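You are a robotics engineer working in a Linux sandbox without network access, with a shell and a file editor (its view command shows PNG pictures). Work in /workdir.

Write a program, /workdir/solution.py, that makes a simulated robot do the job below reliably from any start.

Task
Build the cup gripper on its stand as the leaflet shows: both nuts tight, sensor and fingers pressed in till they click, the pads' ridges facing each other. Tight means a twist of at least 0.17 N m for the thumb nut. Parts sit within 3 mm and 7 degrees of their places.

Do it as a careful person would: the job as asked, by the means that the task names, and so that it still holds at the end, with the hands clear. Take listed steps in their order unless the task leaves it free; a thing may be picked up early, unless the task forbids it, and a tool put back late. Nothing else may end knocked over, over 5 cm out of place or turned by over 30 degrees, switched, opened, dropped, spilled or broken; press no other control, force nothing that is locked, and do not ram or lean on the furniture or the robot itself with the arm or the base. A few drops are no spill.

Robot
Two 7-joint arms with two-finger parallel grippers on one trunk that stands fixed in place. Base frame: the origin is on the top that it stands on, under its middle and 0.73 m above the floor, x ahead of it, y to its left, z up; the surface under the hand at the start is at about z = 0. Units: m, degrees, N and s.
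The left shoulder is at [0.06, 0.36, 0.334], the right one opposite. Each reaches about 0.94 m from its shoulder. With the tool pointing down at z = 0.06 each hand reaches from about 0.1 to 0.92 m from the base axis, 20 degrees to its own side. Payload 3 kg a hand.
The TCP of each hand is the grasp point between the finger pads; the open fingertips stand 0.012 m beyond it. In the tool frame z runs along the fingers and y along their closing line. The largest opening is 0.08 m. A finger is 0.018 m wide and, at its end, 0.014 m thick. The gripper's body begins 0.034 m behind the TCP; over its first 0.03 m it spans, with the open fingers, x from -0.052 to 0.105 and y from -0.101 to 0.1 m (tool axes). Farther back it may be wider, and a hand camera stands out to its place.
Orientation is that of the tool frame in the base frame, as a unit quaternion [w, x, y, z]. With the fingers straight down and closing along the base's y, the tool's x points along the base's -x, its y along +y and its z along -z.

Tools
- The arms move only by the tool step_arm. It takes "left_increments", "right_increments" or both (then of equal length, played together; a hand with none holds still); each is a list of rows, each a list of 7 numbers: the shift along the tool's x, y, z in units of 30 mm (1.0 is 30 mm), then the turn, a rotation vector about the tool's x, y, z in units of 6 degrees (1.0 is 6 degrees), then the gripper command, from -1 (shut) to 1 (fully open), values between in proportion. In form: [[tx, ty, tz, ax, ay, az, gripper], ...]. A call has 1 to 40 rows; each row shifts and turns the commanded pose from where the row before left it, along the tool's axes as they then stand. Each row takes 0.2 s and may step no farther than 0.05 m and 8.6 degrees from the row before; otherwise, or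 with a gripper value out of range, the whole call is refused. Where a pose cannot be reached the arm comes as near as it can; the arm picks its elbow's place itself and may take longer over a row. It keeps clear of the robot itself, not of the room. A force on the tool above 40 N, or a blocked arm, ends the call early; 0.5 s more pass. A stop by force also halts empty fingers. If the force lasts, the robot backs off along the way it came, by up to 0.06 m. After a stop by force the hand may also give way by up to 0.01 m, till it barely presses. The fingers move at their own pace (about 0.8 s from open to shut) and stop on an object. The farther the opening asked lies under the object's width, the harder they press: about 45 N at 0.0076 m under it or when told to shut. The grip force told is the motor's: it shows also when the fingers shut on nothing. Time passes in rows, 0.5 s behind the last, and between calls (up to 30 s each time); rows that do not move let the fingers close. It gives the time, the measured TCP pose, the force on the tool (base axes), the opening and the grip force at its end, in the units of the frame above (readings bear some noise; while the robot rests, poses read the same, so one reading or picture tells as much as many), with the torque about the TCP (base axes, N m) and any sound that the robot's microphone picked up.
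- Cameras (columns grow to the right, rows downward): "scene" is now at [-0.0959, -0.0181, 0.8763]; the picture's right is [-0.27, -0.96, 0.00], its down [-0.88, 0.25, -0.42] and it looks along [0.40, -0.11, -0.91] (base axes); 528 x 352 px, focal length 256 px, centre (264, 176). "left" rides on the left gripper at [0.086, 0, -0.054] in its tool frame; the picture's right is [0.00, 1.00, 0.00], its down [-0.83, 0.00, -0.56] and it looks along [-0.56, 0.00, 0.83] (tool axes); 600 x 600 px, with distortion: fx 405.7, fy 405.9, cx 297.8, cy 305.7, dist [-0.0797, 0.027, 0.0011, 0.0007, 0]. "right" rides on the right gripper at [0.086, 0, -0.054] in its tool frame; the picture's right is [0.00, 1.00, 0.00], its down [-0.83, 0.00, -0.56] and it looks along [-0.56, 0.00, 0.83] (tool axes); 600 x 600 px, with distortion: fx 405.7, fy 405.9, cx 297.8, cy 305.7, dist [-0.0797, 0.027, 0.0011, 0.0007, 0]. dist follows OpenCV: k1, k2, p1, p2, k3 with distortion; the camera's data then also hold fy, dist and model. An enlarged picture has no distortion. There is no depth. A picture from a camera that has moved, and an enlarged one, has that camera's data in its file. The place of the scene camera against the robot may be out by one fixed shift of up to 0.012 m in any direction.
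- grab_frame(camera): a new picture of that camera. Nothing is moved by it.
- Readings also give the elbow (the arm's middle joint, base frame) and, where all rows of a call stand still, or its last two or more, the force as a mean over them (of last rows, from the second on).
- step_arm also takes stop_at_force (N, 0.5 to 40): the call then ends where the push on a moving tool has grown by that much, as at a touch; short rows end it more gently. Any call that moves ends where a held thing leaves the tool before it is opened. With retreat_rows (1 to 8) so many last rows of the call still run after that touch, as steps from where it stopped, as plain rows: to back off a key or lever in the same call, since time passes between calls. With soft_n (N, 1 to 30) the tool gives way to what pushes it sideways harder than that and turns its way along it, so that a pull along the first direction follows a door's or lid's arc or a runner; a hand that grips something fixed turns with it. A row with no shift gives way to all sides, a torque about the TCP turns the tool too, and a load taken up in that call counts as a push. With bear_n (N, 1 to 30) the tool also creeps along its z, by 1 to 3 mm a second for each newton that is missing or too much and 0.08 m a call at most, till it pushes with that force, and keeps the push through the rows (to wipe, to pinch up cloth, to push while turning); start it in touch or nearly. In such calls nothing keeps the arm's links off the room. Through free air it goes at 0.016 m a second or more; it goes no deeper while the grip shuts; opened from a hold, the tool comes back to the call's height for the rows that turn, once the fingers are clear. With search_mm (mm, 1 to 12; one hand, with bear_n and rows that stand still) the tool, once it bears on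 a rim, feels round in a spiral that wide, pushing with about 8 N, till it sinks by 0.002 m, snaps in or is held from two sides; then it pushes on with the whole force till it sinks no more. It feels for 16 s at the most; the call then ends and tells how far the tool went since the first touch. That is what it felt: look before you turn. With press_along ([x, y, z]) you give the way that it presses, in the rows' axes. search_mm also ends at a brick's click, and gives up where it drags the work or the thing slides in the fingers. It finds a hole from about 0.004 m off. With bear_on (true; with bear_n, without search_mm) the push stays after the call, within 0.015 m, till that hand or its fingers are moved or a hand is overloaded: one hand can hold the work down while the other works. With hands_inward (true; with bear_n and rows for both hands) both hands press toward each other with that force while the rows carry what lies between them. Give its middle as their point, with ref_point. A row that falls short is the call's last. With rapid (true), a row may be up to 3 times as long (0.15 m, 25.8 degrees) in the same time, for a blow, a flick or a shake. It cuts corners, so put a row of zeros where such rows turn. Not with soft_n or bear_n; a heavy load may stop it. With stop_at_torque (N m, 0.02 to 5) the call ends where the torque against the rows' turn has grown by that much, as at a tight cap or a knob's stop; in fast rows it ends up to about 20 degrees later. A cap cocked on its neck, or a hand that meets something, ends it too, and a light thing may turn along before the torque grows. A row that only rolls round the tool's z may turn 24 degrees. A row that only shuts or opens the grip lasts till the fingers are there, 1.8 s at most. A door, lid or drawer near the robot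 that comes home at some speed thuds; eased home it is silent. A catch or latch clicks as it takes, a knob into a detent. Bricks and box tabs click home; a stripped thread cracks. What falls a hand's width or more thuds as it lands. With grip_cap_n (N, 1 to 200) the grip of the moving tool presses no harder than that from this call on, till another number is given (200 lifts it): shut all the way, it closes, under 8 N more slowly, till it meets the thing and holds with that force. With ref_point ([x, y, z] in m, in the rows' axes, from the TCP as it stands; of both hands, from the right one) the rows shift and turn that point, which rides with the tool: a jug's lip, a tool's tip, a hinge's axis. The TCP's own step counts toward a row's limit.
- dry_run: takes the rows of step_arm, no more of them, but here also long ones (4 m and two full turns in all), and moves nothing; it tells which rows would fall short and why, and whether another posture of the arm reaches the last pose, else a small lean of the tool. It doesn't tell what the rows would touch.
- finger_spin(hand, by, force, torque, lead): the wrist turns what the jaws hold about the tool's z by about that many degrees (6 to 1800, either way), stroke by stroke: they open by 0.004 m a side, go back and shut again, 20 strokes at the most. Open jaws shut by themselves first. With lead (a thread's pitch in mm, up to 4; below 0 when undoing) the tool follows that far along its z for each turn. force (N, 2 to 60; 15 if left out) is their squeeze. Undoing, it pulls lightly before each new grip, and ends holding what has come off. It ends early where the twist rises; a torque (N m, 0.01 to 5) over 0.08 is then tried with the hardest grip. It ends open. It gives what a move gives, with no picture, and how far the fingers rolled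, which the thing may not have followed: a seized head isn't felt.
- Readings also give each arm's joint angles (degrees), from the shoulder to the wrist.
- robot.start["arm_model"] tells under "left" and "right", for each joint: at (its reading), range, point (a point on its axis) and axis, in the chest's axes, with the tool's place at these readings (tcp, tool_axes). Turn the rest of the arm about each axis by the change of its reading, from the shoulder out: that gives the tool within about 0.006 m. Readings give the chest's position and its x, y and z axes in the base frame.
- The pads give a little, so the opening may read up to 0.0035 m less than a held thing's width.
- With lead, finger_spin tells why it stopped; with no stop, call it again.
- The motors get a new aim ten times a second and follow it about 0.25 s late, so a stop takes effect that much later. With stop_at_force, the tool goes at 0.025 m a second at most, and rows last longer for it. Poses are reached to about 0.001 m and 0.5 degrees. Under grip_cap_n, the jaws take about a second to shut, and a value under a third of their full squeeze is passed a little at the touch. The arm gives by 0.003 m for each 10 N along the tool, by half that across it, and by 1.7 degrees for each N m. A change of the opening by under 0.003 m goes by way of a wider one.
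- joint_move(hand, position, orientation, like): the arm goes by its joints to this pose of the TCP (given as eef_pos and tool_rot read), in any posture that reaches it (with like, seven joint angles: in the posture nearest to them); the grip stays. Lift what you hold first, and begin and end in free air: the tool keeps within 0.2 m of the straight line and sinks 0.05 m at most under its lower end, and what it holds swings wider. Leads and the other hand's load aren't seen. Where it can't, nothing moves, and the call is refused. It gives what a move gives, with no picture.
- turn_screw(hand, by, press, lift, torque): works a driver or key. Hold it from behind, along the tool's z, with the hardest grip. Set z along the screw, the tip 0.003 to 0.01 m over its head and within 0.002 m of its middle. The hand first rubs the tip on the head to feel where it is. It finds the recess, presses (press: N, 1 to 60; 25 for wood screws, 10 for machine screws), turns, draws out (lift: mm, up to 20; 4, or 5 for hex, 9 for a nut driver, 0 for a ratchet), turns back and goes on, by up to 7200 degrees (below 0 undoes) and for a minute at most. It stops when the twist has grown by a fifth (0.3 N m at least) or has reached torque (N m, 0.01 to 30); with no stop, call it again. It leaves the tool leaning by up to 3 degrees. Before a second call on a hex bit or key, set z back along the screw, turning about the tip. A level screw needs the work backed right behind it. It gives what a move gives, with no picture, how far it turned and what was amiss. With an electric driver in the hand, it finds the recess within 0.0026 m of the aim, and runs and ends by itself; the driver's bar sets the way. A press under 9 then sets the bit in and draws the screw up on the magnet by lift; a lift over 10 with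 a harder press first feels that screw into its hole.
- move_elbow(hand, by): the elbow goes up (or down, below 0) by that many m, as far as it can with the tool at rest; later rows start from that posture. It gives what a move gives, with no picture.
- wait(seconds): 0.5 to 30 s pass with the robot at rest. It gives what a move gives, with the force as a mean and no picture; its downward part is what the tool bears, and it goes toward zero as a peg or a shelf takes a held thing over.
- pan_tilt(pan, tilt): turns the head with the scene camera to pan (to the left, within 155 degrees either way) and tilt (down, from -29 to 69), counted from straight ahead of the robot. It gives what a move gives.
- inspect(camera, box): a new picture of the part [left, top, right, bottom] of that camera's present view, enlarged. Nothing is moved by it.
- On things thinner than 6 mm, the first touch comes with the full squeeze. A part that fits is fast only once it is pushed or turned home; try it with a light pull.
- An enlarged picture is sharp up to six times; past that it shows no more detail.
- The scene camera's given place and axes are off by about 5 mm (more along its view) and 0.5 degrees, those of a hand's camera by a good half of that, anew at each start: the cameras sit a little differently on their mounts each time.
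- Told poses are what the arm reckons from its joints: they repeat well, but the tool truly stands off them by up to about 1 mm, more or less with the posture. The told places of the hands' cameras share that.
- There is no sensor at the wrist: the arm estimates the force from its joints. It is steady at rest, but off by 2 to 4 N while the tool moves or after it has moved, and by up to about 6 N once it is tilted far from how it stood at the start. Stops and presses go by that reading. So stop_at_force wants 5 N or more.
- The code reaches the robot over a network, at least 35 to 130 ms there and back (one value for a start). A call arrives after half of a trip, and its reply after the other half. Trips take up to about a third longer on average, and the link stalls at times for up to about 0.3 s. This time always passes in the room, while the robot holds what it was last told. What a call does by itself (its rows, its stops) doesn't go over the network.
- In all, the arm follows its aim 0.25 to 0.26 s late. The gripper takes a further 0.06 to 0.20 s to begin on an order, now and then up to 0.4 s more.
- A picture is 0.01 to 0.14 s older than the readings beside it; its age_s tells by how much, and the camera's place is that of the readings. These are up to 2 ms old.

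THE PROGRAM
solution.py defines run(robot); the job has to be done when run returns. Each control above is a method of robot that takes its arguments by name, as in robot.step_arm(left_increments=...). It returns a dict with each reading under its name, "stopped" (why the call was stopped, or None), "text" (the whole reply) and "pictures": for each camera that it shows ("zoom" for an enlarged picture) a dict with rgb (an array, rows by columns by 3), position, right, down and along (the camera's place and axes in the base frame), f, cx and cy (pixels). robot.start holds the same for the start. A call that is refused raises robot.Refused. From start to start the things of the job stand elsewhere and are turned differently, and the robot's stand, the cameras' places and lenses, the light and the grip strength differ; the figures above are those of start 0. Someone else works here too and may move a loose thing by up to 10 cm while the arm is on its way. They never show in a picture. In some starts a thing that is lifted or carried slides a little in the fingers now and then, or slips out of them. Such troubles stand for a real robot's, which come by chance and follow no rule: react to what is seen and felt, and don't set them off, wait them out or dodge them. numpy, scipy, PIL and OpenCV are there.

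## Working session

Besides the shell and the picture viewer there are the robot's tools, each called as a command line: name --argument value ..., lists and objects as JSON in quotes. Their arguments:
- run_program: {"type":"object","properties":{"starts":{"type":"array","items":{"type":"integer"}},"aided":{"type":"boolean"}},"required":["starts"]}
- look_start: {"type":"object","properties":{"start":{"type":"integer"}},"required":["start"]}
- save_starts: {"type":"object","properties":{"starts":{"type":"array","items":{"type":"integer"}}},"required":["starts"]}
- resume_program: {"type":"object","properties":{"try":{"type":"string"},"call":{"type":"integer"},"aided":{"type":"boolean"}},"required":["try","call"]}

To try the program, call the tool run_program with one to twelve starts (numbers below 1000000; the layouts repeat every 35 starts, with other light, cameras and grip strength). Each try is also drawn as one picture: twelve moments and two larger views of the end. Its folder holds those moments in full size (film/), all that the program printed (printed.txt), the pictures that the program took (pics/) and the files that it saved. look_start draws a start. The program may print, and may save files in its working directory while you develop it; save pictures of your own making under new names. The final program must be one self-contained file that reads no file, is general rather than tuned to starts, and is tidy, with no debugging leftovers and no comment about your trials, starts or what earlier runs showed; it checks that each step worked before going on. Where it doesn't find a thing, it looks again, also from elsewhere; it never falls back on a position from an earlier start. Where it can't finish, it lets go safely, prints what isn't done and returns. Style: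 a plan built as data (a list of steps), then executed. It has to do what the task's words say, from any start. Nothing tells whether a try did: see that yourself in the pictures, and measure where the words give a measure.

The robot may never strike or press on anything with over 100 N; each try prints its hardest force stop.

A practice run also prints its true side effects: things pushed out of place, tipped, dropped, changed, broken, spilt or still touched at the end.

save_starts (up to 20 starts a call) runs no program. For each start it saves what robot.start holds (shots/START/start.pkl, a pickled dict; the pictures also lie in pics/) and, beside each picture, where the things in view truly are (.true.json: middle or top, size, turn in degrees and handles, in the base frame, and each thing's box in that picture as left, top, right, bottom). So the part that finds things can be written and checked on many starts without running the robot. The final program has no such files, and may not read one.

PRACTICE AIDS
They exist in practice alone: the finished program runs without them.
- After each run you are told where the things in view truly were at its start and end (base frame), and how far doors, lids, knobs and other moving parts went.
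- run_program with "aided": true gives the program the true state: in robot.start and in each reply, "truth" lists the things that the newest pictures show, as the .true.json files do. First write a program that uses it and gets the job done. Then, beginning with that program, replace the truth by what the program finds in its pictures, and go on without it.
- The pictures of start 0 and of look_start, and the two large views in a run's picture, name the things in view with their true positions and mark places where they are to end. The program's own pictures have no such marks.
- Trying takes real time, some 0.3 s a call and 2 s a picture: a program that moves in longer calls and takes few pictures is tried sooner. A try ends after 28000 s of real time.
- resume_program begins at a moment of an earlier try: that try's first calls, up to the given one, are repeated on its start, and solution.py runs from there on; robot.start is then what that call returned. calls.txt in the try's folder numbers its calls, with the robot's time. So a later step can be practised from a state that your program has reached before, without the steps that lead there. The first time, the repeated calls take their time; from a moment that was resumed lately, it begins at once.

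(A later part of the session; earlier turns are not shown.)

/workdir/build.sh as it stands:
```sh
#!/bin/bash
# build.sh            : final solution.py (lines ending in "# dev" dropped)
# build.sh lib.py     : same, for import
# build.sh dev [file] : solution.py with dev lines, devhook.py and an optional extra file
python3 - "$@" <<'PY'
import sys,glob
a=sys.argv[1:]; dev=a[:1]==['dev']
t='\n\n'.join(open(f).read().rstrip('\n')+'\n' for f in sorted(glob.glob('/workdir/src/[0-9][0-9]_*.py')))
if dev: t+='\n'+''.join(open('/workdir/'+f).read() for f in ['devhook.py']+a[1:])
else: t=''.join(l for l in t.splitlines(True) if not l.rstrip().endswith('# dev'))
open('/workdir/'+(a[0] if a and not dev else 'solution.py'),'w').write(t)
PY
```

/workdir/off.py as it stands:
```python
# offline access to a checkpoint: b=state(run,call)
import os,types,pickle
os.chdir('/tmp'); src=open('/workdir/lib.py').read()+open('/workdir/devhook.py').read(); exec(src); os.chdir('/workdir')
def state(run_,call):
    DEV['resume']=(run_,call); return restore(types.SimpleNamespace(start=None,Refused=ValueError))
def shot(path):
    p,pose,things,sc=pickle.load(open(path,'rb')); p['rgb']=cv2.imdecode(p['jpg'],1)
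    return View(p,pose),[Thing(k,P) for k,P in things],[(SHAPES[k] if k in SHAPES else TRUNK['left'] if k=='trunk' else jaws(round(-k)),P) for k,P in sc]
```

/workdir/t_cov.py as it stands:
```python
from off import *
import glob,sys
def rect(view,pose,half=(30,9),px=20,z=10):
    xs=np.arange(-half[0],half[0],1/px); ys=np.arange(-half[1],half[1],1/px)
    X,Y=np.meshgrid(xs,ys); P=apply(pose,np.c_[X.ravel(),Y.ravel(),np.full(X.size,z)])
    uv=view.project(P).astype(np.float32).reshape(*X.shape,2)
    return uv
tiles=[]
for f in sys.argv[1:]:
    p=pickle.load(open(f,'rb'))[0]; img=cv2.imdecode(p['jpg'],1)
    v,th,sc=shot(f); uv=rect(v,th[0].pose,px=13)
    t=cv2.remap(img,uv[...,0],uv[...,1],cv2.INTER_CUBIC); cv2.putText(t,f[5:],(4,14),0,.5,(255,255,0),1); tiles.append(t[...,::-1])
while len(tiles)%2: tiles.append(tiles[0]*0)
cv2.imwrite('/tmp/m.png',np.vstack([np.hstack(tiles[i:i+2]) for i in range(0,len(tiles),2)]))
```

```bash
cd /workdir && cat src/55* src/70*
```

```text
# --------------------------------------------------------------- the table

LIKELY = 0.22
SURE = 0.42
EXAMINED = 2.0
ROUND_THE_STAND = np.array([(-430.0, -640.0), (450.0, 640.0)])
SOCKETS = [level(x, 0, 12) for x in (-62, 62)]
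RUNS = collections.defaultdict(int, slide=7, finger=7, pad=7)


def overlap(a, b):
    """Whether two things would stand in each other."""
    if norm(a.middle - b.middle) > a.shape.radius + b.shape.radius or abs(a.bottom - b.bottom) > RAISED:
        return False
    small, large = sorted((a, b), key=lambda thing: thing.shape.radius)
    if not (is_flat(a.pose) and is_flat(b.pose)):
        return np.mean(large.shape.distance(apply(inv(large.pose), small.cloud)) < 0.5) > 0.25
    points = np.float32(small.cloud[::5, :2])
    outlines = [cv2.convexHull(np.float32(apply(large.pose, solid.corners)[:, :2])) for solid in large.shape.solids]
    covered = [any(cv2.pointPolygonTest(outline, point, True) > -1 for outline in outlines) for point in points]
    return np.mean(covered) > 0.25


def pierces(a, b):
    """Whether the one thing would reach well into the other anywhere."""
    return (norm(a.middle - b.middle) < a.shape.radius + b.shape.radius
            and b.shape.distance(apply(inv(b.pose), a.cloud)).min() < -2.5)


@dataclass(eq=False)
class Built(Thing):
    """A part on the stand: where it was seen and where it belongs, both in the stand's frame."""
    seat: np.ndarray = field(default_factory=level)


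def is_seated(kind, seat, pose):
    along = np.clip(offset(seat, pose)[0], -RUNS[kind], RUNS[kind])
    return near(seat @ level(along), pose, 2.5, 5)


class Table:
    """What is known of the things on the table. `expected` counts the loose things of each kind that must be there.

    The slides run freely along the rail, and with them the parts that they carry: RUNS tells how far."""

    def __init__(self, steps):
        self.steps = {step.kind: step for step in steps}
        self.expected = collections.Counter({step.kind: len(step.seats) for step in steps}, holder=1, notebook=1)
        self.loose, self.leaflet, self.stand = [], None, level(350)
        self.built = [Built("stand", level())]

    @property
    def assembly(self):
        return [thing.seen_from(self.stand) for thing in self.built]

    @property
    def bounds(self):
        """The least and the greatest x and y of the table's top."""
        return self.stand[:2, 3] + ROUND_THE_STAND

    @property
    def firm(self):
        """The stand with those parts on it that cannot run, in the stand's frame."""
        return Group([thing.solid for thing in self.built if not RUNS[thing.kind]])

    def of_kind(self, kind):
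        return sorted((thing for thing in self.loose if thing.kind == kind), key=lambda thing: -thing.score)

    def all_found(self, kind):
        return sum(thing.score > SURE for thing in self.of_kind(kind)) >= self.expected[kind]

    def open_seats(self, step):
        return [seat for seat in step.seats
                if not any(thing.kind == step.kind and gap(thing.seat, seat) < 5 for thing in self.built)]

    def berths(self, kind):
        """The places other than the table that are made for a part of that kind."""
        step = self.steps[kind]
        sockets = [holder.pose @ socket for holder in self.of_kind("holder") for socket in SOCKETS if kind == "finger"]
        return sockets + [self.stand @ seat for seat in self.open_seats(step) + (step.via.seats if step.via else [])]

    def can_rest(self, part):
        """Whether a part could lie so: on the table or on something else, and in nothing."""
        def distances(thing):
            return thing.shape.distance(apply(inv(thing.pose), part.cloud))

        borne = part.bottom < RAISED or any(distances(thing).min() < 4 for thing in self.loose + self.assembly)
        return (borne and within(part.middle, self.bounds) and np.mean(distances(self.leaflet) < 0) < 0.05
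                and not any(overlap(part, thing) for thing in self.loose if thing.score > SURE))

    def add_built(self, kind, seat, pose):
        """Counts a part as built, given the pose in the stand's frame at which it was seen."""
        x, y, _, _, _, yaw = offset(seat, pose)
        self.built.append(Built(kind, seat @ level(x, y, 0, yaw), seat=seat))
        self.expected[kind] -= 1
        self.note_run(self.built[-1], pose)

    def note_run(self, part, pose):
        """Where a part that can run was seen along the rail, there its slide is, with all that it carries."""
        for thing in self.built:
            if RUNS[part.kind] and RUNS[thing.kind] and gap(thing.seat, part.seat) < 5:
                thing.pose[0, 3] = pose[0, 3]

    def obstacles(self, arm, but=(), more=(), margins=True):
        return Obstacles(arm, [thing for thing in self.loose if thing not in but] + [self.leaflet],
                         self.assembly + list(more), self.bounds[1, 0], margins)

    def screens(self, arm):
        """What is sure to be there and may hide things from the arm's camera."""
        return arm.screens() + [thing.solid for thing in self.assembly + [self.leaflet]] + [(TRUNK[arm.name], level())]

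    def known(self, arm):
        """The screens, and the loose things that were seen well."""
        return self.screens(arm) + [thing.solid for thing in self.loose if thing.score > SURE]

    def take_in(self, view, screens, kinds=None):
        """Brings the loose things up to date from a picture."""
        kinds = kinds or set(+self.expected)
        found = without_rivals(view, [thing for kind in sorted(kinds - {"finger"})
                                      for thing in detect(view, kind, screens, self.bounds)
                                      if thing.score > LIKELY and within(thing.middle, self.bounds)])
        found += [pin_down(view, "finger", holder.pose @ socket, screens, 2, (0,))
                  for holder in found if holder.kind == "holder" for socket in SOCKETS]
        self.merge(found, [thing for thing in self.loose if not is_gone(view, thing, screens)])
        if "sensor" in kinds and not self.all_found("sensor"):
            supports = [thing for thing in self.loose if thing.shape.radius > 25] + self.assembly[:1]
            self.merge(detect_perched_sensor(view, supports, screens), self.loose)

    def merge(self, found, known):
        """Keeps the best of what was just found and what was known, and no doubtful things beyond those expected."""
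        def clashes(thing, other):
            dubious = thing.kind == other.kind or len(self.of_kind(thing.kind)) >= self.expected[thing.kind]
            return overlap(thing, other) or dubious and pierces(thing, other)

        self.loose = []
        for thing in sorted(found + known, key=lambda thing: -weight(thing) * (1.4 if thing in found else 1)):
            if thing.score > LIKELY and not any(clashes(thing, other) for other in self.loose):
                self.loose.append(thing)
        self.loose = [thing for thing in self.loose if thing.score > SURE or not self.all_found(thing.kind)]
# ----------------------------------------------------- getting about, looking

WHOLE = (0, 0, 600, 600)
QUARTERS = [(x, y, x + 340, y + 340) for y in (0, 200) for x in (0, 260)]
HALVES = [(0, 90, 350, 440), (250, 90, 600, 440)]
LOOKOUTS = [((310, 110, 400, 0, 34), QUARTERS), ((400, 120, 380, 0, 12), HALVES),
            ((430, 420, 380, 0, 12), HALVES), ((350, 430, 400, 0, 34), QUARTERS)]
MORE_LOOKOUTS = [((300, 100, 300, -90, 20), QUARTERS), ((480, 180, 320, -70, 20), QUARTERS),
                 ((520, 380, 320, 0, 20), QUARTERS), ((360, 440, 300, 60, 20), QUARTERS)]
CALIBRATION = [(-170, 0, 20), (-85, 15, -20), (0, 30, -50), (0, 0, -10), (85, 0, 10)]


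class Surveyor:
    """Moves the hands about, one at a time, and keeps the knowledge of the table up to date.

    `blanks` holds the lines of sight along which a kind of part was sought in vain."""

    def __init__(self, robot, steps):
        self.robot, self.table = robot, Table(steps)
        self.arms, self.active = [Arm(robot, name) for name in ("left", "right")], None
        self.blanks = collections.defaultdict(list)

    def way(self, arm, goal, opening, onward):
        paths = itertools.islice(routes(arm, goal, self.table.obstacles(arm), max(arm.width, opening or 0)), 4)
        return next((path for path in paths if arm.can_follow(path + line(goal, onward))), None)

    def travel(self, arm, goal, opening=None, onward=None):
        """Takes the hand to the goal, if it can also go straight on from there to the `onward` pose."""
        if self.active not in (None, arm):
            self.park()
        onward = goal if onward is None else onward
        path = self.way(arm, goal, opening, onward)
        if path is None and self.way(arm, arm.parking, None, arm.parking) is None:
            trace("  break out", arm.name, describe(arm.aim), arm.joints)  # dev
            arm.break_out()
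            path = self.way(arm, goal, opening, onward)
        if path is None:
            arm.shunned.append(onward)
            raise NoWay(f"the {arm.name} hand has no way there")
        self.active, arm.opening = arm, opening or arm.opening
        if not arm.follow(path):
            raise Setback(f"the {arm.name} hand was stopped on its way")
        arm.straighten()

    def park(self):
        if self.active:
            self.travel(self.active, self.active.parking)
            self.active = None

    def look_round(self, arm, corners=WHOLE):
        view, screens = arm.picture(corners), self.table.screens(arm)
        self.table.take_in(view, screens)
        show("round", view, self.table.loose + [self.table.leaflet], arm.screens())  # dev
        view.cache.clear()
        return view

    def sweep(self, arm, lookouts):
        """Looks over the arm's side of the table. Gives the pictures, each with what hid things in it."""
        views = []
        for (x, y, z, yaw, tilt), tiles in lookouts:
            with contextlib.suppress(Setback):
                self.travel(arm, hand_pose(x, y * arm.side, z, yaw * arm.side, tilt), FULL_OPENING)
                views += [(self.look_round(arm, tile), arm.screens()) for tile in tiles]
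        return views

    def circle_round(self, point):
        """Brings a hand's camera to one side of the point after another, and yields its arm each time."""
        arms = sorted(self.arms, key=lambda arm: norm(point[:2] - arm.chain.base) - 150 * (arm is self.active))
        for tilt, arm, turn in itertools.product((0, 25), arms, (-30, -150, 85, 30, -90)):
            pose, obstacles = arm.vantage(point, turn, tilt, 290), self.table.obstacles(arm)
            if obstacles.hand_room(pose, FULL_OPENING) > 5 and strain(arm, obstacles, pose) < 60:
                with contextlib.suppress(NoWay):
                    self.travel(arm, pose, FULL_OPENING)
                    yield arm

    def examine(self, kind, sight):
        """Looks at a line of sight from three sides. Gives the part there or None, and what else may be the part."""
        table, views, leads = self.table, [], []
        for arm in itertools.islice(self.circle_round(0.8 * sight[0] + 0.2 * sight[1]), 3):
            views.append((arm.look(sight, SHAPES[kind].radius + 15), table.known(arm)))
            leads += suspects(arm.picture(WHOLE), kind, table.known(arm), table.bounds)
        if len(views) < 2:
            return None, leads
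        part = locate(views, kind, sight, table.berths(kind))
        trace("  located", listing([part]), part.pose[2], len(views), sight.ravel(), len(leads))  # dev
        for view, screens in views: show("locate", view, [part], screens)  # dev
        if part.score < LIKELY or not table.can_rest(part):
            return None, leads
        centred = norm(np.linspace(*sight, 30) - part.middle, axis=1).min() < 30
        if part.score < (SURE if centred else 0.6):
            return None, leads + [(3, plumb_line(part))]
        return Thing(kind, part.pose, EXAMINED), leads

    def follow_up(self, kind, leads):
        """Examines one lead after another, the best-attested first. Gives the part, or None."""
        def promise(sight):
            return (sum(worth for worth, other in leads if cross(sight, other))
                    * 0.3 ** sum(cross(sight, blank) for blank in self.blanks[kind]))

        for _ in range(5):
            if not leads:
                break
            sight = max((sight for _, sight in leads), key=promise)
            part, more = self.examine(kind, sight)
            if part:
                return part
            self.blanks[kind].append(sight)
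            leads = [lead for lead in leads + more if not cross(lead[1], sight)]
        return None

    def track_down(self, stray):
        """Looks for a part at and round the place where it was last. Gives it as it lies now, or None."""
        self.blanks[stray.kind].clear()
        return self.follow_up(stray.kind, [(1, plumb_line(stray))])

    def search_table(self, kinds, lookouts):
        """Looks over the table again for parts that are missing, also for any that do not lie flat on it."""
        table, leads = self.table, collections.defaultdict(list)

        def missing():
            return [kind for kind in kinds if not table.all_found(kind)]

        for arm in sorted(self.arms, key=lambda arm: arm is not self.active):
            for view, screens in self.sweep(arm, lookouts) if missing() else ():
                for kind in missing():
                    leads[kind] += suspects(view, kind, screens + table.known(arm), table.bounds)
        for kind in missing():
            part = self.follow_up(kind, leads[kind])
            table.merge([part] if part else [], table.loose)

    def overlook(self):
        """Finds the leaflet, the stand and the notebook roughly, with the head's camera."""
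        table = self.table
        screens = [(TRUNK["left"], np.eye(4))] + [link for arm in self.arms for link in arm.chain.links(arm.joints)]
        for pan in (0, -20, 20):
            self.robot.pan_tilt(pan=pan, tilt=65)
            self.robot.wait(seconds=0.5)
            picture = self.robot.grab_frame(camera="scene")["pictures"]["scene"]
            whole = View(picture, camera_frame(picture))
            table.leaflet, stands = detect_leaflet(whole, screens), []
            for middle in np.array([(350, 0, 0), (560, 400, 0), (560, -400, 0)]):
                half = 250 * whole.scale(middle) * whole.size / whole.size[0]
                pixel = np.clip(whole.project(middle), half, whole.size - half)
                corners = [int(round(corner)) for corner in (*(pixel - half), *(pixel + half))]
                picture = self.robot.inspect(camera="scene", box=corners)["pictures"]["zoom"]
                view = View(picture, camera_frame(picture))
                stands += detect(view, "stand", screens + [table.leaflet.solid], table.bounds)
                table.take_in(view, screens + [table.leaflet.solid], {"notebook"})
            stands = [stand for stand in stands if stand.score > 0.3]
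            if stands and table.leaflet.score > 0.35:
                table.stand = upright(max(stands, key=lambda stand: stand.score).pose)
                return
        raise Setback("the stand and the leaflet are not to be seen")

    def sight_stand(self, arm, reach):
        """The stand's pose as the hand's camera shows it, and the weights of its six freedoms."""
        shape, screens = SHAPES["stand"], arm.screens()
        view = arm.look(apply(self.table.stand, shape.corners), reach)
        poses = [self.table.stand @ level(yaw=yaw) for yaw in np.arange(-4, 4.1, 1.0)]
        guesses = [fit([(view, screens)], shape, pose, (9, 9, 6, 1, 1, 3), (4, 3, 2, 1.5, 1, 0.7, 0.5, 0.35, 0.35))
                   for _, pose in search(view, shape, poses, FLAT, reach, 1.5, screens, 3)]
        pose = max(guesses, key=lambda guess: edge_score(view, shape, guess, screens), default=None)
        if pose is None or edge_score(view, shape, pose, screens) < 0.35:
            raise Setback("the stand does not show in the hand's camera")
        show("stand", view, [Thing("stand", pose)], screens)  # dev
        rows = 0.3 * edge_equations(view, shape, pose, screens, 0.35)[0]
        doubt = inv(rows.T @ rows) + np.diag([0.25, 0.25, 0.25, 0.07, 0.07, 0.07]) ** 2
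        return pose, np.linalg.cholesky(inv(doubt)).T

    def calibrate(self, arm):
        """Finds where the camera sits on the hand, from pictures of the stand taken from all round."""
        table, sightings = self.table, []
        for turn, tilt, back in CALIBRATION:
            spot = level(*table.stand[:2, 3], 0, arm.chain.bearing(table.stand) + turn)
            with contextlib.suppress(Setback):
                self.travel(arm, spot @ hand_pose(-back, 0, 190, 0, tilt), FULL_OPENING)
                pose, weights = self.sight_stand(arm, 16 if sightings else 36)
                camera, table.stand = arm.pose @ arm.mount, upright(pose)
                sightings.append((camera, inv(camera) @ pose, weights))
        if len(sightings) < 3:
            raise Setback(f"the {arm.name} camera could not be calibrated")

        def misses(values):
            stand, change = table.stand @ twist(values[6:]), twist(values[:6])
            found = [weights @ offset(stand, camera @ change @ seen) for camera, seen, weights in sightings]
            return np.concatenate(found + [values / (4, 4, 4, 0.4, 0.4, 0.4, 20, 20, 0.6, 0.05, 0.05, 9)])

        values = least_squares(misses, np.zeros(12), loss="soft_l1", f_scale=2).x
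        trace("cal", arm.name, len(sightings), values, round(np.sum(misses(values) ** 2), 1))  # dev
        arm.mount, table.stand = arm.mount @ twist(values[:6]), upright(table.stand @ twist(values[6:]))
        arm.stand = table.stand

    def survey(self):
        """Clears the head's view, calibrates both hand cameras, and finds what is on the table."""
        table = self.table
        for arm in self.arms:
            arm.move(lifted(arm.aim, max(0, arm.parking[2, 3] - arm.aim[2, 3])))
        for arm in self.arms * 2:
            if gap(arm.pose, arm.parking) > 20:
                arm.jump(arm.parking)
        if any(gap(arm.pose, arm.parking) > 20 for arm in self.arms):
            raise Setback("the arms could not be moved aside")
        self.overlook()
        views, from_head = [], table.stand
        for arm in self.arms:
            self.calibrate(arm)
            if not views:
                shift = frame(table.stand[:3, 3] - from_head[:3, 3])
                table.leaflet, table.loose = table.leaflet.seen_from(shift), [t.seen_from(shift) for t in table.loose]
            views += self.sweep(arm, LOOKOUTS)
        before = table.leaflet.pose  # dev
        table.leaflet.pose = fit(views, *table.leaflet.solid, (10, 1, 10, 0, 2, 0), (12, 8, 5, 3, 2, 2))
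        trace("leaflet", table.leaflet.pose[:2, 3], offset(before, table.leaflet.pose))  # dev
        trace("found", listing(table.loose))  # dev
        unseen = [kind for kind in table.steps if len(table.of_kind(kind)) < table.expected[kind]]
        self.search_table(unseen, MORE_LOOKOUTS)
        trace("missing", [kind for kind in table.steps if not table.all_found(kind)])  # dev
```

```bash
cd /workdir && cat src/60*; grep -n "SAME_EITHER\|right_way_up\|turned_over" src/*
```

```text
# ---------------------------------------------------------------- planning

STAND_OFF = 70.0
REACH = 860.0
ALL_ROUND = tuple(range(0, 360, 15))
ACROSS = (90, 270)
TILTS = ((0, 12, 24, -12), (36, 45, -22), (50, 56))
SKEWS = ((0,), (-15, 15), (-30, 30))
Tier = collections.namedtuple("Tier", "tilts skews spare margins", defaults=((0,), False, True))
TIERS = [Tier(tilts, skews, spare) for skews in SKEWS for spare in (False, True) for tilts in TILTS]
GRAZING_TIERS = [tier._replace(margins=False) for tier in TIERS]
STEEPEST_CLOSING = 0.45
WOBBLE = 20
SLENDER = dict(sensor=4, finger=2)
TRAVEL_HEIGHTS = (90, 150, 220, 280, 340)
PLACES = np.array(list(itertools.product(range(200, 561, 30), range(-390, 391, 30))), float)
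HUBS = np.array(list(itertools.product((300, 420), (-220, 0, 220), (260,))), float)


@dataclass(eq=False)
class Grip:
    """The part's width between the jaws, the fingertips' height on it, and the hand's yaws and place on it.

    They are told in the part's frame, or in other `axes` that are fixed in it."""
    width: float
    tips: float
    yaws: tuple = (0, 180)
    at: tuple = (0, 0)
    for_fitting: bool = True
    axes: np.ndarray = field(default_factory=level)

    def closing(self, pose, yaw):
        """The direction in which the jaws close on a part at that pose."""
        return (pose @ self.axes @ level(yaw=yaw))[:3, 1]

    def tool(self, part, yaw, tilt):
        """The hand on the part, clear of what it lies on; None where the jaws would get no hold."""
        closing, pose = self.closing(part.pose, yaw), part.pose @ self.axes
        if abs(closing[2]) > STEEPEST_CLOSING:
            return None
        reach = PAD / 2 * (np.cos(np.radians(tilt)) + abs(np.sin(np.radians(tilt))))
        height = min(self.tips + reach, part.shape.high[2] - 2) if is_tipped(pose) else self.tips + reach
        pad = apply(pose, (*self.at, height))
        tool = backed(hand_pose(*pad, np.degrees(np.arctan2(-closing[0], closing[1])), tilt), FINGERTIP - PAD / 2)
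        rise = max(2 - lowest(whole_hand(FULL_OPENING), tool), part.bottom + 1.7 - pad[2] + reach, 0)
        bite = [pad + (0, 0, rise - reach + depth) + way * self.width * closing
                for depth in (5, 10) for way in (-0.45, 0.45)]
        return lifted(tool, rise) if part.shape.distance(apply(inv(part.pose), bite)).min() < 1 else None


GRIPS = dict(
    disc=[Grip(58, 2.5, ALL_ROUND)],
    ring=[Grip(58, 2.5, ALL_ROUND)],
    motor=[Grip(58, 20, ALL_ROUND), Grip(58, 8, ALL_ROUND, for_fitting=False)],
    rail=[Grip(52, 4)] + [Grip(52, 4, at=(x, 0), for_fitting=False) for x in (-25, 25, -50, 50)],
    pinion=[Grip(16, 5, ALL_ROUND)],
    slide=[Grip(38, 12.5), Grip(38, 5, for_fitting=False), Grip(24, 11, ACROSS, for_fitting=False)],
    stop=[Grip(20, 12.5, at=(x, 0)) for x in (-2.5, 2.5)]
    + [Grip(20, 5, for_fitting=False), Grip(12, 5, ACROSS, for_fitting=False)],
    cover=[Grip(52, 2), Grip(64, 2, ACROSS, for_fitting=False)],
    nut=[Grip(22, 5, ALL_ROUND)],
    sensor=[Grip(14, 14, ALL_ROUND), Grip(14, 21, ALL_ROUND)],
    finger=[Grip(22, 36), Grip(8, 36, ACROSS)],
    pad=[Grip(31, 12), Grip(24, 12, ACROSS, (3, 0), for_fitting=False)],
)


@dataclass(eq=False)
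class Load(Thing):
    """A part in the jaws, posed in the tool's frame. `bias` is what a fit of it is off by when it has not slid."""
    grip: Grip = None
    tipped: bool = False
    bias: np.ndarray = field(default_factory=level)


@dataclass(eq=False)
class Grasp:
    """One way to take a part: with which arm, where the tool goes, and how far the jaws are open on the way.

    Jaws that come at a skew turn the part as they shut."""
    arm: Arm
    part: Thing
    grip: Grip
    yaw: float
    skew: float
    tilt: float
    tool: np.ndarray
    cost: float
    opening: float = FULL_OPENING

    def load(self, tool):
        """The part in the tool's frame, once the jaws have shut on it there and set it square."""
        pose = inv(tool) @ self.part.pose
        pivot = apply(pose @ self.grip.axes, (*self.grip.at, self.grip.tips))
        pose = frame(pivot * (1, 0, 1)) @ aligning(self.grip.closing(pose, self.yaw), (0, 1, 0)) @ frame(-pivot) @ pose
        return Load(self.part.kind, pose, grip=self.grip, tipped=is_tipped(self.part.pose))

    def works(self, obstacles):
        """Whether the arm gets there and away again. Settles the opening, and adds what is awkward to the cost."""
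        width = (self.grip.width + PAD * abs(np.sin(np.radians(self.skew)))) / np.cos(np.radians(self.skew))
        if width + 4 > FULL_OPENING or obstacles.hand_room(self.tool, min(width + 5, FULL_OPENING)) <= 0:
            return False
        for slack in (14, 8, 5):
            self.opening = min(width + slack, FULL_OPENING)
            room = min(obstacles.hand_room(backed(self.tool, way), self.opening) for way in (0, 20, 45, STAND_OFF))
            if room > 1.5:
                break
        if room <= 0 or whole_hand(round(self.opening)).holds(apply(inv(self.tool), self.part.cloud)).any():
            return False
        path, load = way_out(self.tool, self.part), self.load(self.tool)
        self.cost += strain(self.arm, obstacles, self.tool, path[-1]) + 2 * (14 - slack) + 40 / (1 + room)
        touching = min(obstacles.room(self.part.solid), 0) - 1
        return self.cost < np.inf and all(obstacles.room(load.seen_from(pose).solid) > touching
                                          and obstacles.hand_room(pose, self.grip.width) > -1 for pose in path[1:])


def spare_grips(part):
    """Grips for moving a part however it lies: across each of its axes that is about level, at places all along it.

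    A round part is taken below its middle, lest it be squeezed out."""
    closings, up, highest_tips, farthest = list(part.pose[:3, :3].T), (0, 0, 1), np.inf, np.inf
    if isinstance(part.shape.solids[0], Cylinder) and abs(closings[2][2]) < 0.99:
        closings[:2], highest_tips = [unit(np.cross(closings[2], up))], -5
    elif isinstance(part.shape.solids[0], Cylinder):
        closings, highest_tips, farthest = [level(yaw=yaw)[:3, 0] for yaw in range(0, 180, 30)], -5, PAD / 2 - 1
    for closing in (closing for closing in closings if abs(closing[2]) < STEEPEST_CLOSING):
        along = unit(np.cross(closing, up))
        axes = frame(part.middle, np.c_[along, closing, np.cross(along, closing)])
        cloud = apply(inv(axes), part.cloud)
        first, last = max(cloud[:, 0].min(), -farthest), min(cloud[:, 0].max(), farthest)
        for x in np.linspace(first + 3, last - 3, 2 + int((last - first) / 14)):
            strip = cloud[abs(cloud[:, 0] - x) < PAD / 2]
            tips = max(min(strip[:, 2].max() - 12, highest_tips), strip[:, 2].min())
            across = strip[strip[:, 2] > tips + 1, 1]
            if len(across):
                yield Grip(np.ptp(across), tips, at=(x, (across.min() + across.max()) / 2), for_fitting=False,
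                           axes=inv(part.pose) @ axes)


def grasps(arms, part, tier):
    """The grasps that suit the part as it lies, whatever stands round it."""
    grips = spare_grips(part) if tier.spare else GRIPS[part.kind]
    for grip, tilt, skew in itertools.product(grips, tier.tilts, tier.skews):
        for yaw in grip.yaws if skew == 0 or grip.yaws is not ALL_ROUND else ():
            tool = grip.tool(part, yaw + skew, tilt)
            incline = np.degrees(np.arcsin(min(abs(grip.closing(part.pose, yaw)[2]), 1)))
            cost = abs(tilt) + abs(skew) + 3 * incline + norm(grip.at) / 3
            yield from (Grasp(arm, part, grip, yaw, skew, tilt, tool, cost) for arm in arms
                        if tool is not None and norm(tool[:2, 3] - arm.chain.base) < REACH)


def strain(arm, obstacles, *poses):
    """How awkward a run of tool poses is for the arm with its elbow up; infinite where it is out of reach."""
    if any(near(pose, other, 15, 10) for pose in poses for other in arm.shunned):
        return np.inf
    joints, worst = None, 0.0
    for pose in poses:
        joints = arm.chain.solve(pose, joints)
        if joints is None or abs(joints[2]) > 25:
            return np.inf
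        points = arm.chain.forward(joints)[1]
        room = obstacles.forearm_room(points)
        if room < 0:
            return np.inf
        spare = np.minimum(joints - arm.chain.range[:, 0], arm.chain.range[:, 1] - joints)
        crowding = max(260 - norm(points[5, :2] - arm.chain.base * (1, -1)), 90 - room, 0)
        cramp = np.sum(np.maximum(20 - spare, 0)) + max(50 - joints[3], 0) + abs(joints[2]) / 2
        worst = max(worst, cramp + crowding / 2)
    return worst


def way_out(tool, part):
    """The poses by which a part is lifted off the table, out of the holder, or clear of what is on the stand."""
    socketed = part.bottom > PLATE + 1.5 and not is_tipped(part.pose)
    rise = max(34, ROD_TIP + 6 - part.bottom) if part.bottom > PEDESTAL - 3 else 34 if socketed else 6
    return [lifted(backed(tool, distance), rise) for distance in (0, 12, 30, STAND_OFF)]


@dataclass(eq=False)
class Fitting:
    """How a held part goes on the stand: its seat in the stand's frame, and how far above it the jaws let go."""
    seat: np.ndarray
    drop: float
    cost: float


def best_fitting(arm, load, step, table, obstacles):
    """The easiest way to bring a part, as it is held, to one of the step's open seats; or None."""
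    yaws, found = np.array(step.turns), []
    if load.grip.yaws is ALL_ROUND and LOOKS[load.kind].period < 90:
        yaws = yaws - yaw_of(inv(load.pose) @ level(yaw=90)) + 90
    for seat, turn in itertools.product(table.open_seats(step) if load.grip.for_fitting else (), yaws):
        tool = table.stand @ seat @ level(yaw=turn) @ inv(load.pose)
        lean = np.degrees(np.arccos(np.clip(-tool[2, 2], -1, 1)))
        for drop in np.arange(0, step.drop + 0.1, 1.0) if lean <= step.lean else ():
            if all(obstacles.hand_room(backed(lifted(tool, drop), way), load.grip.width + slack) > 0.4
                   for way, slack in ((0, -1), (0, RELEASE), (15, RELEASE), (45, RELEASE))):
                rolled = [tool @ level(yaw=roll) for roll in step.rolls]
                cost = strain(arm, obstacles, lifted(tool, step.entry + 40), tool, *rolled)
                found.append(Fitting(seat @ level(yaw=turn), drop, cost + lean + 2 * drop))
                break
    return min((fitting for fitting in found if fitting.cost < np.inf), key=lambda fitting: fitting.cost, default=None)


def resting_tilts(load):
    """The hand's tilts at which its load would lie firmly on the table: the most upright way first."""
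    tilts = np.arange(-180, 180, 0.5)
    ups = np.c_[np.sin(np.radians(tilts)), 0 * tilts, -np.cos(np.radians(tilts))] @ load.pose[:3, :3]
    heights = (ups @ (load.shape.cloud.mean(axis=0) - load.shape.corners).T).max(axis=1)
    erectness = abs(ups[:, 2]) if load.kind in SAME_EITHER_WAY_UP else ups[:, 2]
    order = np.lexsort((abs(tilts), -np.round(3 * erectness)))
    return tilts[order][(heights <= minimum_filter1d(heights, 13, mode="wrap"))[order] & (abs(tilts[order]) < 110)]


def setting(load):
    """How to set the load on the table as nearly upright as can be: the tool's pose, and the part once it is at rest.

    Where the hand cannot lean far enough, the part is left to rock over the last degrees (fewer, if it is slender)."""
    for tilt in resting_tilts(load):
        rest, ways = hand_pose(0, 0, 0, 0, tilt) @ load.pose, []
        up = rest[:3, :3] @ (rest[2, :3] * (abs(rest[2, :3]) > 0.045))
        rest = right_way_up(load.kind, aligning(up, (0, 0, 1)) @ rest)
        wobble = WOBBLE if is_tipped(rest) else SLENDER.get(load.kind, WOBBLE)
        for spare in np.linspace(0, wobble, 6):
            tool = hand_pose(0, 0, 0, 0, tilt - spare * np.sign(tilt))
            height = -lowest(load.shape, tool @ load.pose)
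            fall = max(2 - lowest(whole_hand(FULL_OPENING), tool) - height, 0)
            if fall < 1 + wobble / 3:
                ways.append((spare + 3 * fall, lifted(tool, height + fall)))
        if ways:
            tool = min(ways, key=lambda way: way[0])[1]
            shifts = [frame(apply(pose, load.shape.middle) * (-1, -1, 0)) for pose in (tool @ load.pose, rest)]
            return shifts[0] @ tool, Thing(load.kind, lifted(shifts[1] @ rest, -lowest(load.shape, rest)), 0.6)
    return None


def sweep(chain, first, last, start, goal):
    """Tool poses from start to goal along the path that the joints take from their first angles to their last."""
    shares = np.linspace(0, 1, 2 + int(abs(last - first).max() / 2.5))
    poses = [chain.forward(first + share * (last - first))[0] for share in shares]
    before, after = offset(poses[0], start), offset(poses[-1], goal)
    poses = [pose @ twist(before + share * (after - before)) for pose, share in zip(poses, shares)]
    return [lifted(pose, start[2, 3] + share * (goal[2, 3] - start[2, 3]) - pose[2, 3])
            for pose, share in zip(poses, shares)]


def risings(pose):
    """The pose itself and poses above it: back along the fingers, and straight up too if the hand leans far."""
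    rises = [height - pose[2, 3] for height in TRAVEL_HEIGHTS if height > pose[2, 3] + 10]
    return ([pose] + [backed(pose, rise / max(-pose[2, 2], 0.5)) for rise in rises]
            + [lifted(pose, rise) for rise in rises if pose[2, 2] > -0.8])


def forearm_passes(chain, joints, path, obstacles):
    """Whether the forearm keeps well clear along the path, or at least as clear as it is at the path's ends."""
    rooms = []
    for pose in path[:-1:3] + path[-1:]:
        solved = chain.solve(pose, joints)
        joints = joints if solved is None else solved
        rooms.append(obstacles.forearm_room(chain.forward(joints)[1]))
    return min(rooms) > min(rooms[0], rooms[-1], 50) - 10


def leg(chain, start, joints, goal, obstacles, room):
    """Closely spaced poses that lead the tool to the goal, as low as `room` allows; or None."""
    ups = [(up, first) for up in risings(start) for first in [chain.solve(up, joints)] if first is not None]
    overs = [(over, last) for over in risings(goal) for last in [chain.solve(over)] if last is not None]
    tight = [(end, min(room(end), 2) - 1) for end in (start, goal)]

    def clear(pose):
        wanted = [least + norm(pose[:3, 3] - end[:3, 3]) / 20 if gap(pose, end) > 5 else least for end, least in tight]
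        return room(pose) >= min(PLENTY - 2, *wanted)

    ways = sorted(itertools.product(ups, overs), key=lambda ends: sum(pose[2, 3] for pose, _ in ends))
    for (up, first), (over, last) in ways:
        path = line(start, up, 20) + sweep(chain, first, last, up, over) + line(over, goal, 20)
        if all(map(clear, path[len(path) // 2::3] + path)) and forearm_passes(chain, joints, path, obstacles):
            return path
    return None


def routes(arm, goal, obstacles, opening):
    """Ways for the hand to the goal: the direct one, then those on which it turns at a place with more room."""
    def room(pose):
        return obstacles.hand_room(pose, opening, arm.load)

    hubs = sorted(HUBS, key=lambda hub: norm(hub - arm.aim[:3, 3]) + norm(hub - goal[:3, 3]))
    detours = [[frame(hub, arm.aim[:3, :3]), frame(hub, goal[:3, :3])] for hub in hubs] + [[arm.parking]]
    for stations in [[goal]] + [detour + [goal] for detour in detours]:
        path, joints = [arm.aim], Chain.untwisted(arm.joints)
        for station in stations:
            poses = (joints is not None and (station is goal or room(station) > 5)
                     and leg(arm.chain, path[-1], joints, station, obstacles, room))
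            if not poses:
                break
            path, joints = path + poses, arm.chain.solve(station)
        else:
            yield path[1:]
src/35_detect.py:29:SAME_EITHER_WAY_UP = ("disc", "ring", "pinion", "stop", "cover")
src/35_detect.py:36:def turned_over(kind, pose, angle=180):
src/35_detect.py:41:def right_way_up(kind, pose):
src/35_detect.py:43:    return turned_over(kind, pose) if kind in SAME_EITHER_WAY_UP and pose[2, 2] < 0 else pose
src/35_detect.py:217:    over = turned_over(thing.kind, thing.pose)
src/37_locate.py:70:        pose = right_way_up(kind, frame(state[:3], rotation(np.degrees(state[3:]))) @ frame(-shape.middle))
src/37_locate.py:86:        if cv2.pointPolygonTest(feet, centre[:2], True) > 0 and not (kind in SAME_EITHER_WAY_UP and z > 0.5):
src/60_planning.py:210:    erectness = abs(ups[:, 2]) if load.kind in SAME_EITHER_WAY_UP else ups[:, 2]
src/60_planning.py:222:        rest = right_way_up(load.kind, aligning(up, (0, 0, 1)) @ rest)
src/72_handler.py:148:            on_edge = grounded(part.shape, turned_over(part.kind, part.pose, 90))
src/72_handler.py:178:            self.table.loose.append(Thing(part.kind, turned_over(part.kind, part.pose), EXAMINED))
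```

```bash
cd /workdir && export OMP_NUM_THREADS=1 && ./build.sh lib.py && cat t_stop.py | head -30; ls runs/036_start461/*cover*.pkl; ls runs/03[456]_*/o*_first_cover.pkl | wc -l; python t_cov.py runs/036_start461/o{146,147,154,160,161}*_cover.pkl $(ls runs/036_start45[1247]/o*_first_cover.pkl runs/036_start45[124]/o*_second_cover.pkl)
```

```text
from off import *
import glob,sys,re
FINE=Shape([box(6,10.2,0,22,0.05,chamfer=1.6)],[(rectangle(-5,5,-9.2,9.2),0)],1)
def evidence(views,shape,pose,tol=.25):
    return sum(len(v.outline(shape,pose,s)[0])*(edge_score(v,shape,pose,s,tol)-.5) for v,s in views)
def pairs(kind):
    for f in sorted(glob.glob('runs/03[2-9]_*/o*_first_%s.pkl'%kind)):
        n=int(re.search(r'/o(\d+)_',f)[1]); g=f.replace('o%03d_first'%n,'o%03d_second'%(n+1))
        if os.path.exists(g): yield f,g
if __name__=='__main__':
  for f,g in list(pairs('stop'))[int(sys.argv[1])::2]:
    (v1,t1,s1),(v2,t2,s2)=shot(f),shot(g); pose=t2[0].pose
    if edge_score(v2,SHAPES['stop'],pose,s2)<.25: continue
    res=[]
    for views in ([(v1,s1)],[(v1,s1),(v2,s2)]):
        e=[]
        for a in (0,90,180,270):
            p=turned_over('stop',pose,a)
            p=fit(views,FINE,p,(2,2,2,.5,.5,.5),(2,1.5,1,.7,.5,.35,.25))
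            e.append(evidence(views,FINE,p))
        res.append(np.round(e).astype(int))
    print(f[5:-15],np.round(pose[2,:3],1),*res,'MARGIN',*[r[0]-r[1:].max() for r in res],flush=True)
runs/036_start461/o146_first_cover.pkl
runs/036_start461/o147_second_cover.pkl
runs/036_start461/o148_held_cover.pkl
runs/036_start461/o149_load_cover.pkl
runs/036_start461/o150_locate_cover.pkl
runs/036_start461/o151_locate_cover.pkl
runs/036_start461/o152_locate_cover.pkl
runs/036_start461/o154_first_cover.pkl
runs/036_start461/o155_second_cover.pkl
runs/036_start461/o156_locate_cover.pkl
runs/036_start461/o157_locate_cover.pkl
runs/036_start461/o158_locate_cover.pkl
runs/036_start461/o160_first_cover.pkl
runs/036_start461/o161_second_cover.pkl
runs/036_start461/o162_held_cover.pkl
runs/036_start461/o163_load_cover.pkl
runs/036_start461/o164_load_cover.pkl
runs/036_start461/o166_load_cover.pkl
runs/036_start461/o168_seat_cover.pkl
runs/036_start461/o205_hover_cover.pkl
runs/036_start461/o217_hover_cover.pkl
runs/036_start461/o229_hover_cover.pkl
runs/036_start461/o241_hover_cover.pkl
runs/036_start461/o253_hover_cover.pkl
runs/036_start461/o281_hover_cover.pkl
runs/036_start461/o293_hover_cover.pkl
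runs/036_start461/o305_hover_cover.pkl
runs/036_start461/o325_hover_cover.pkl
37
```

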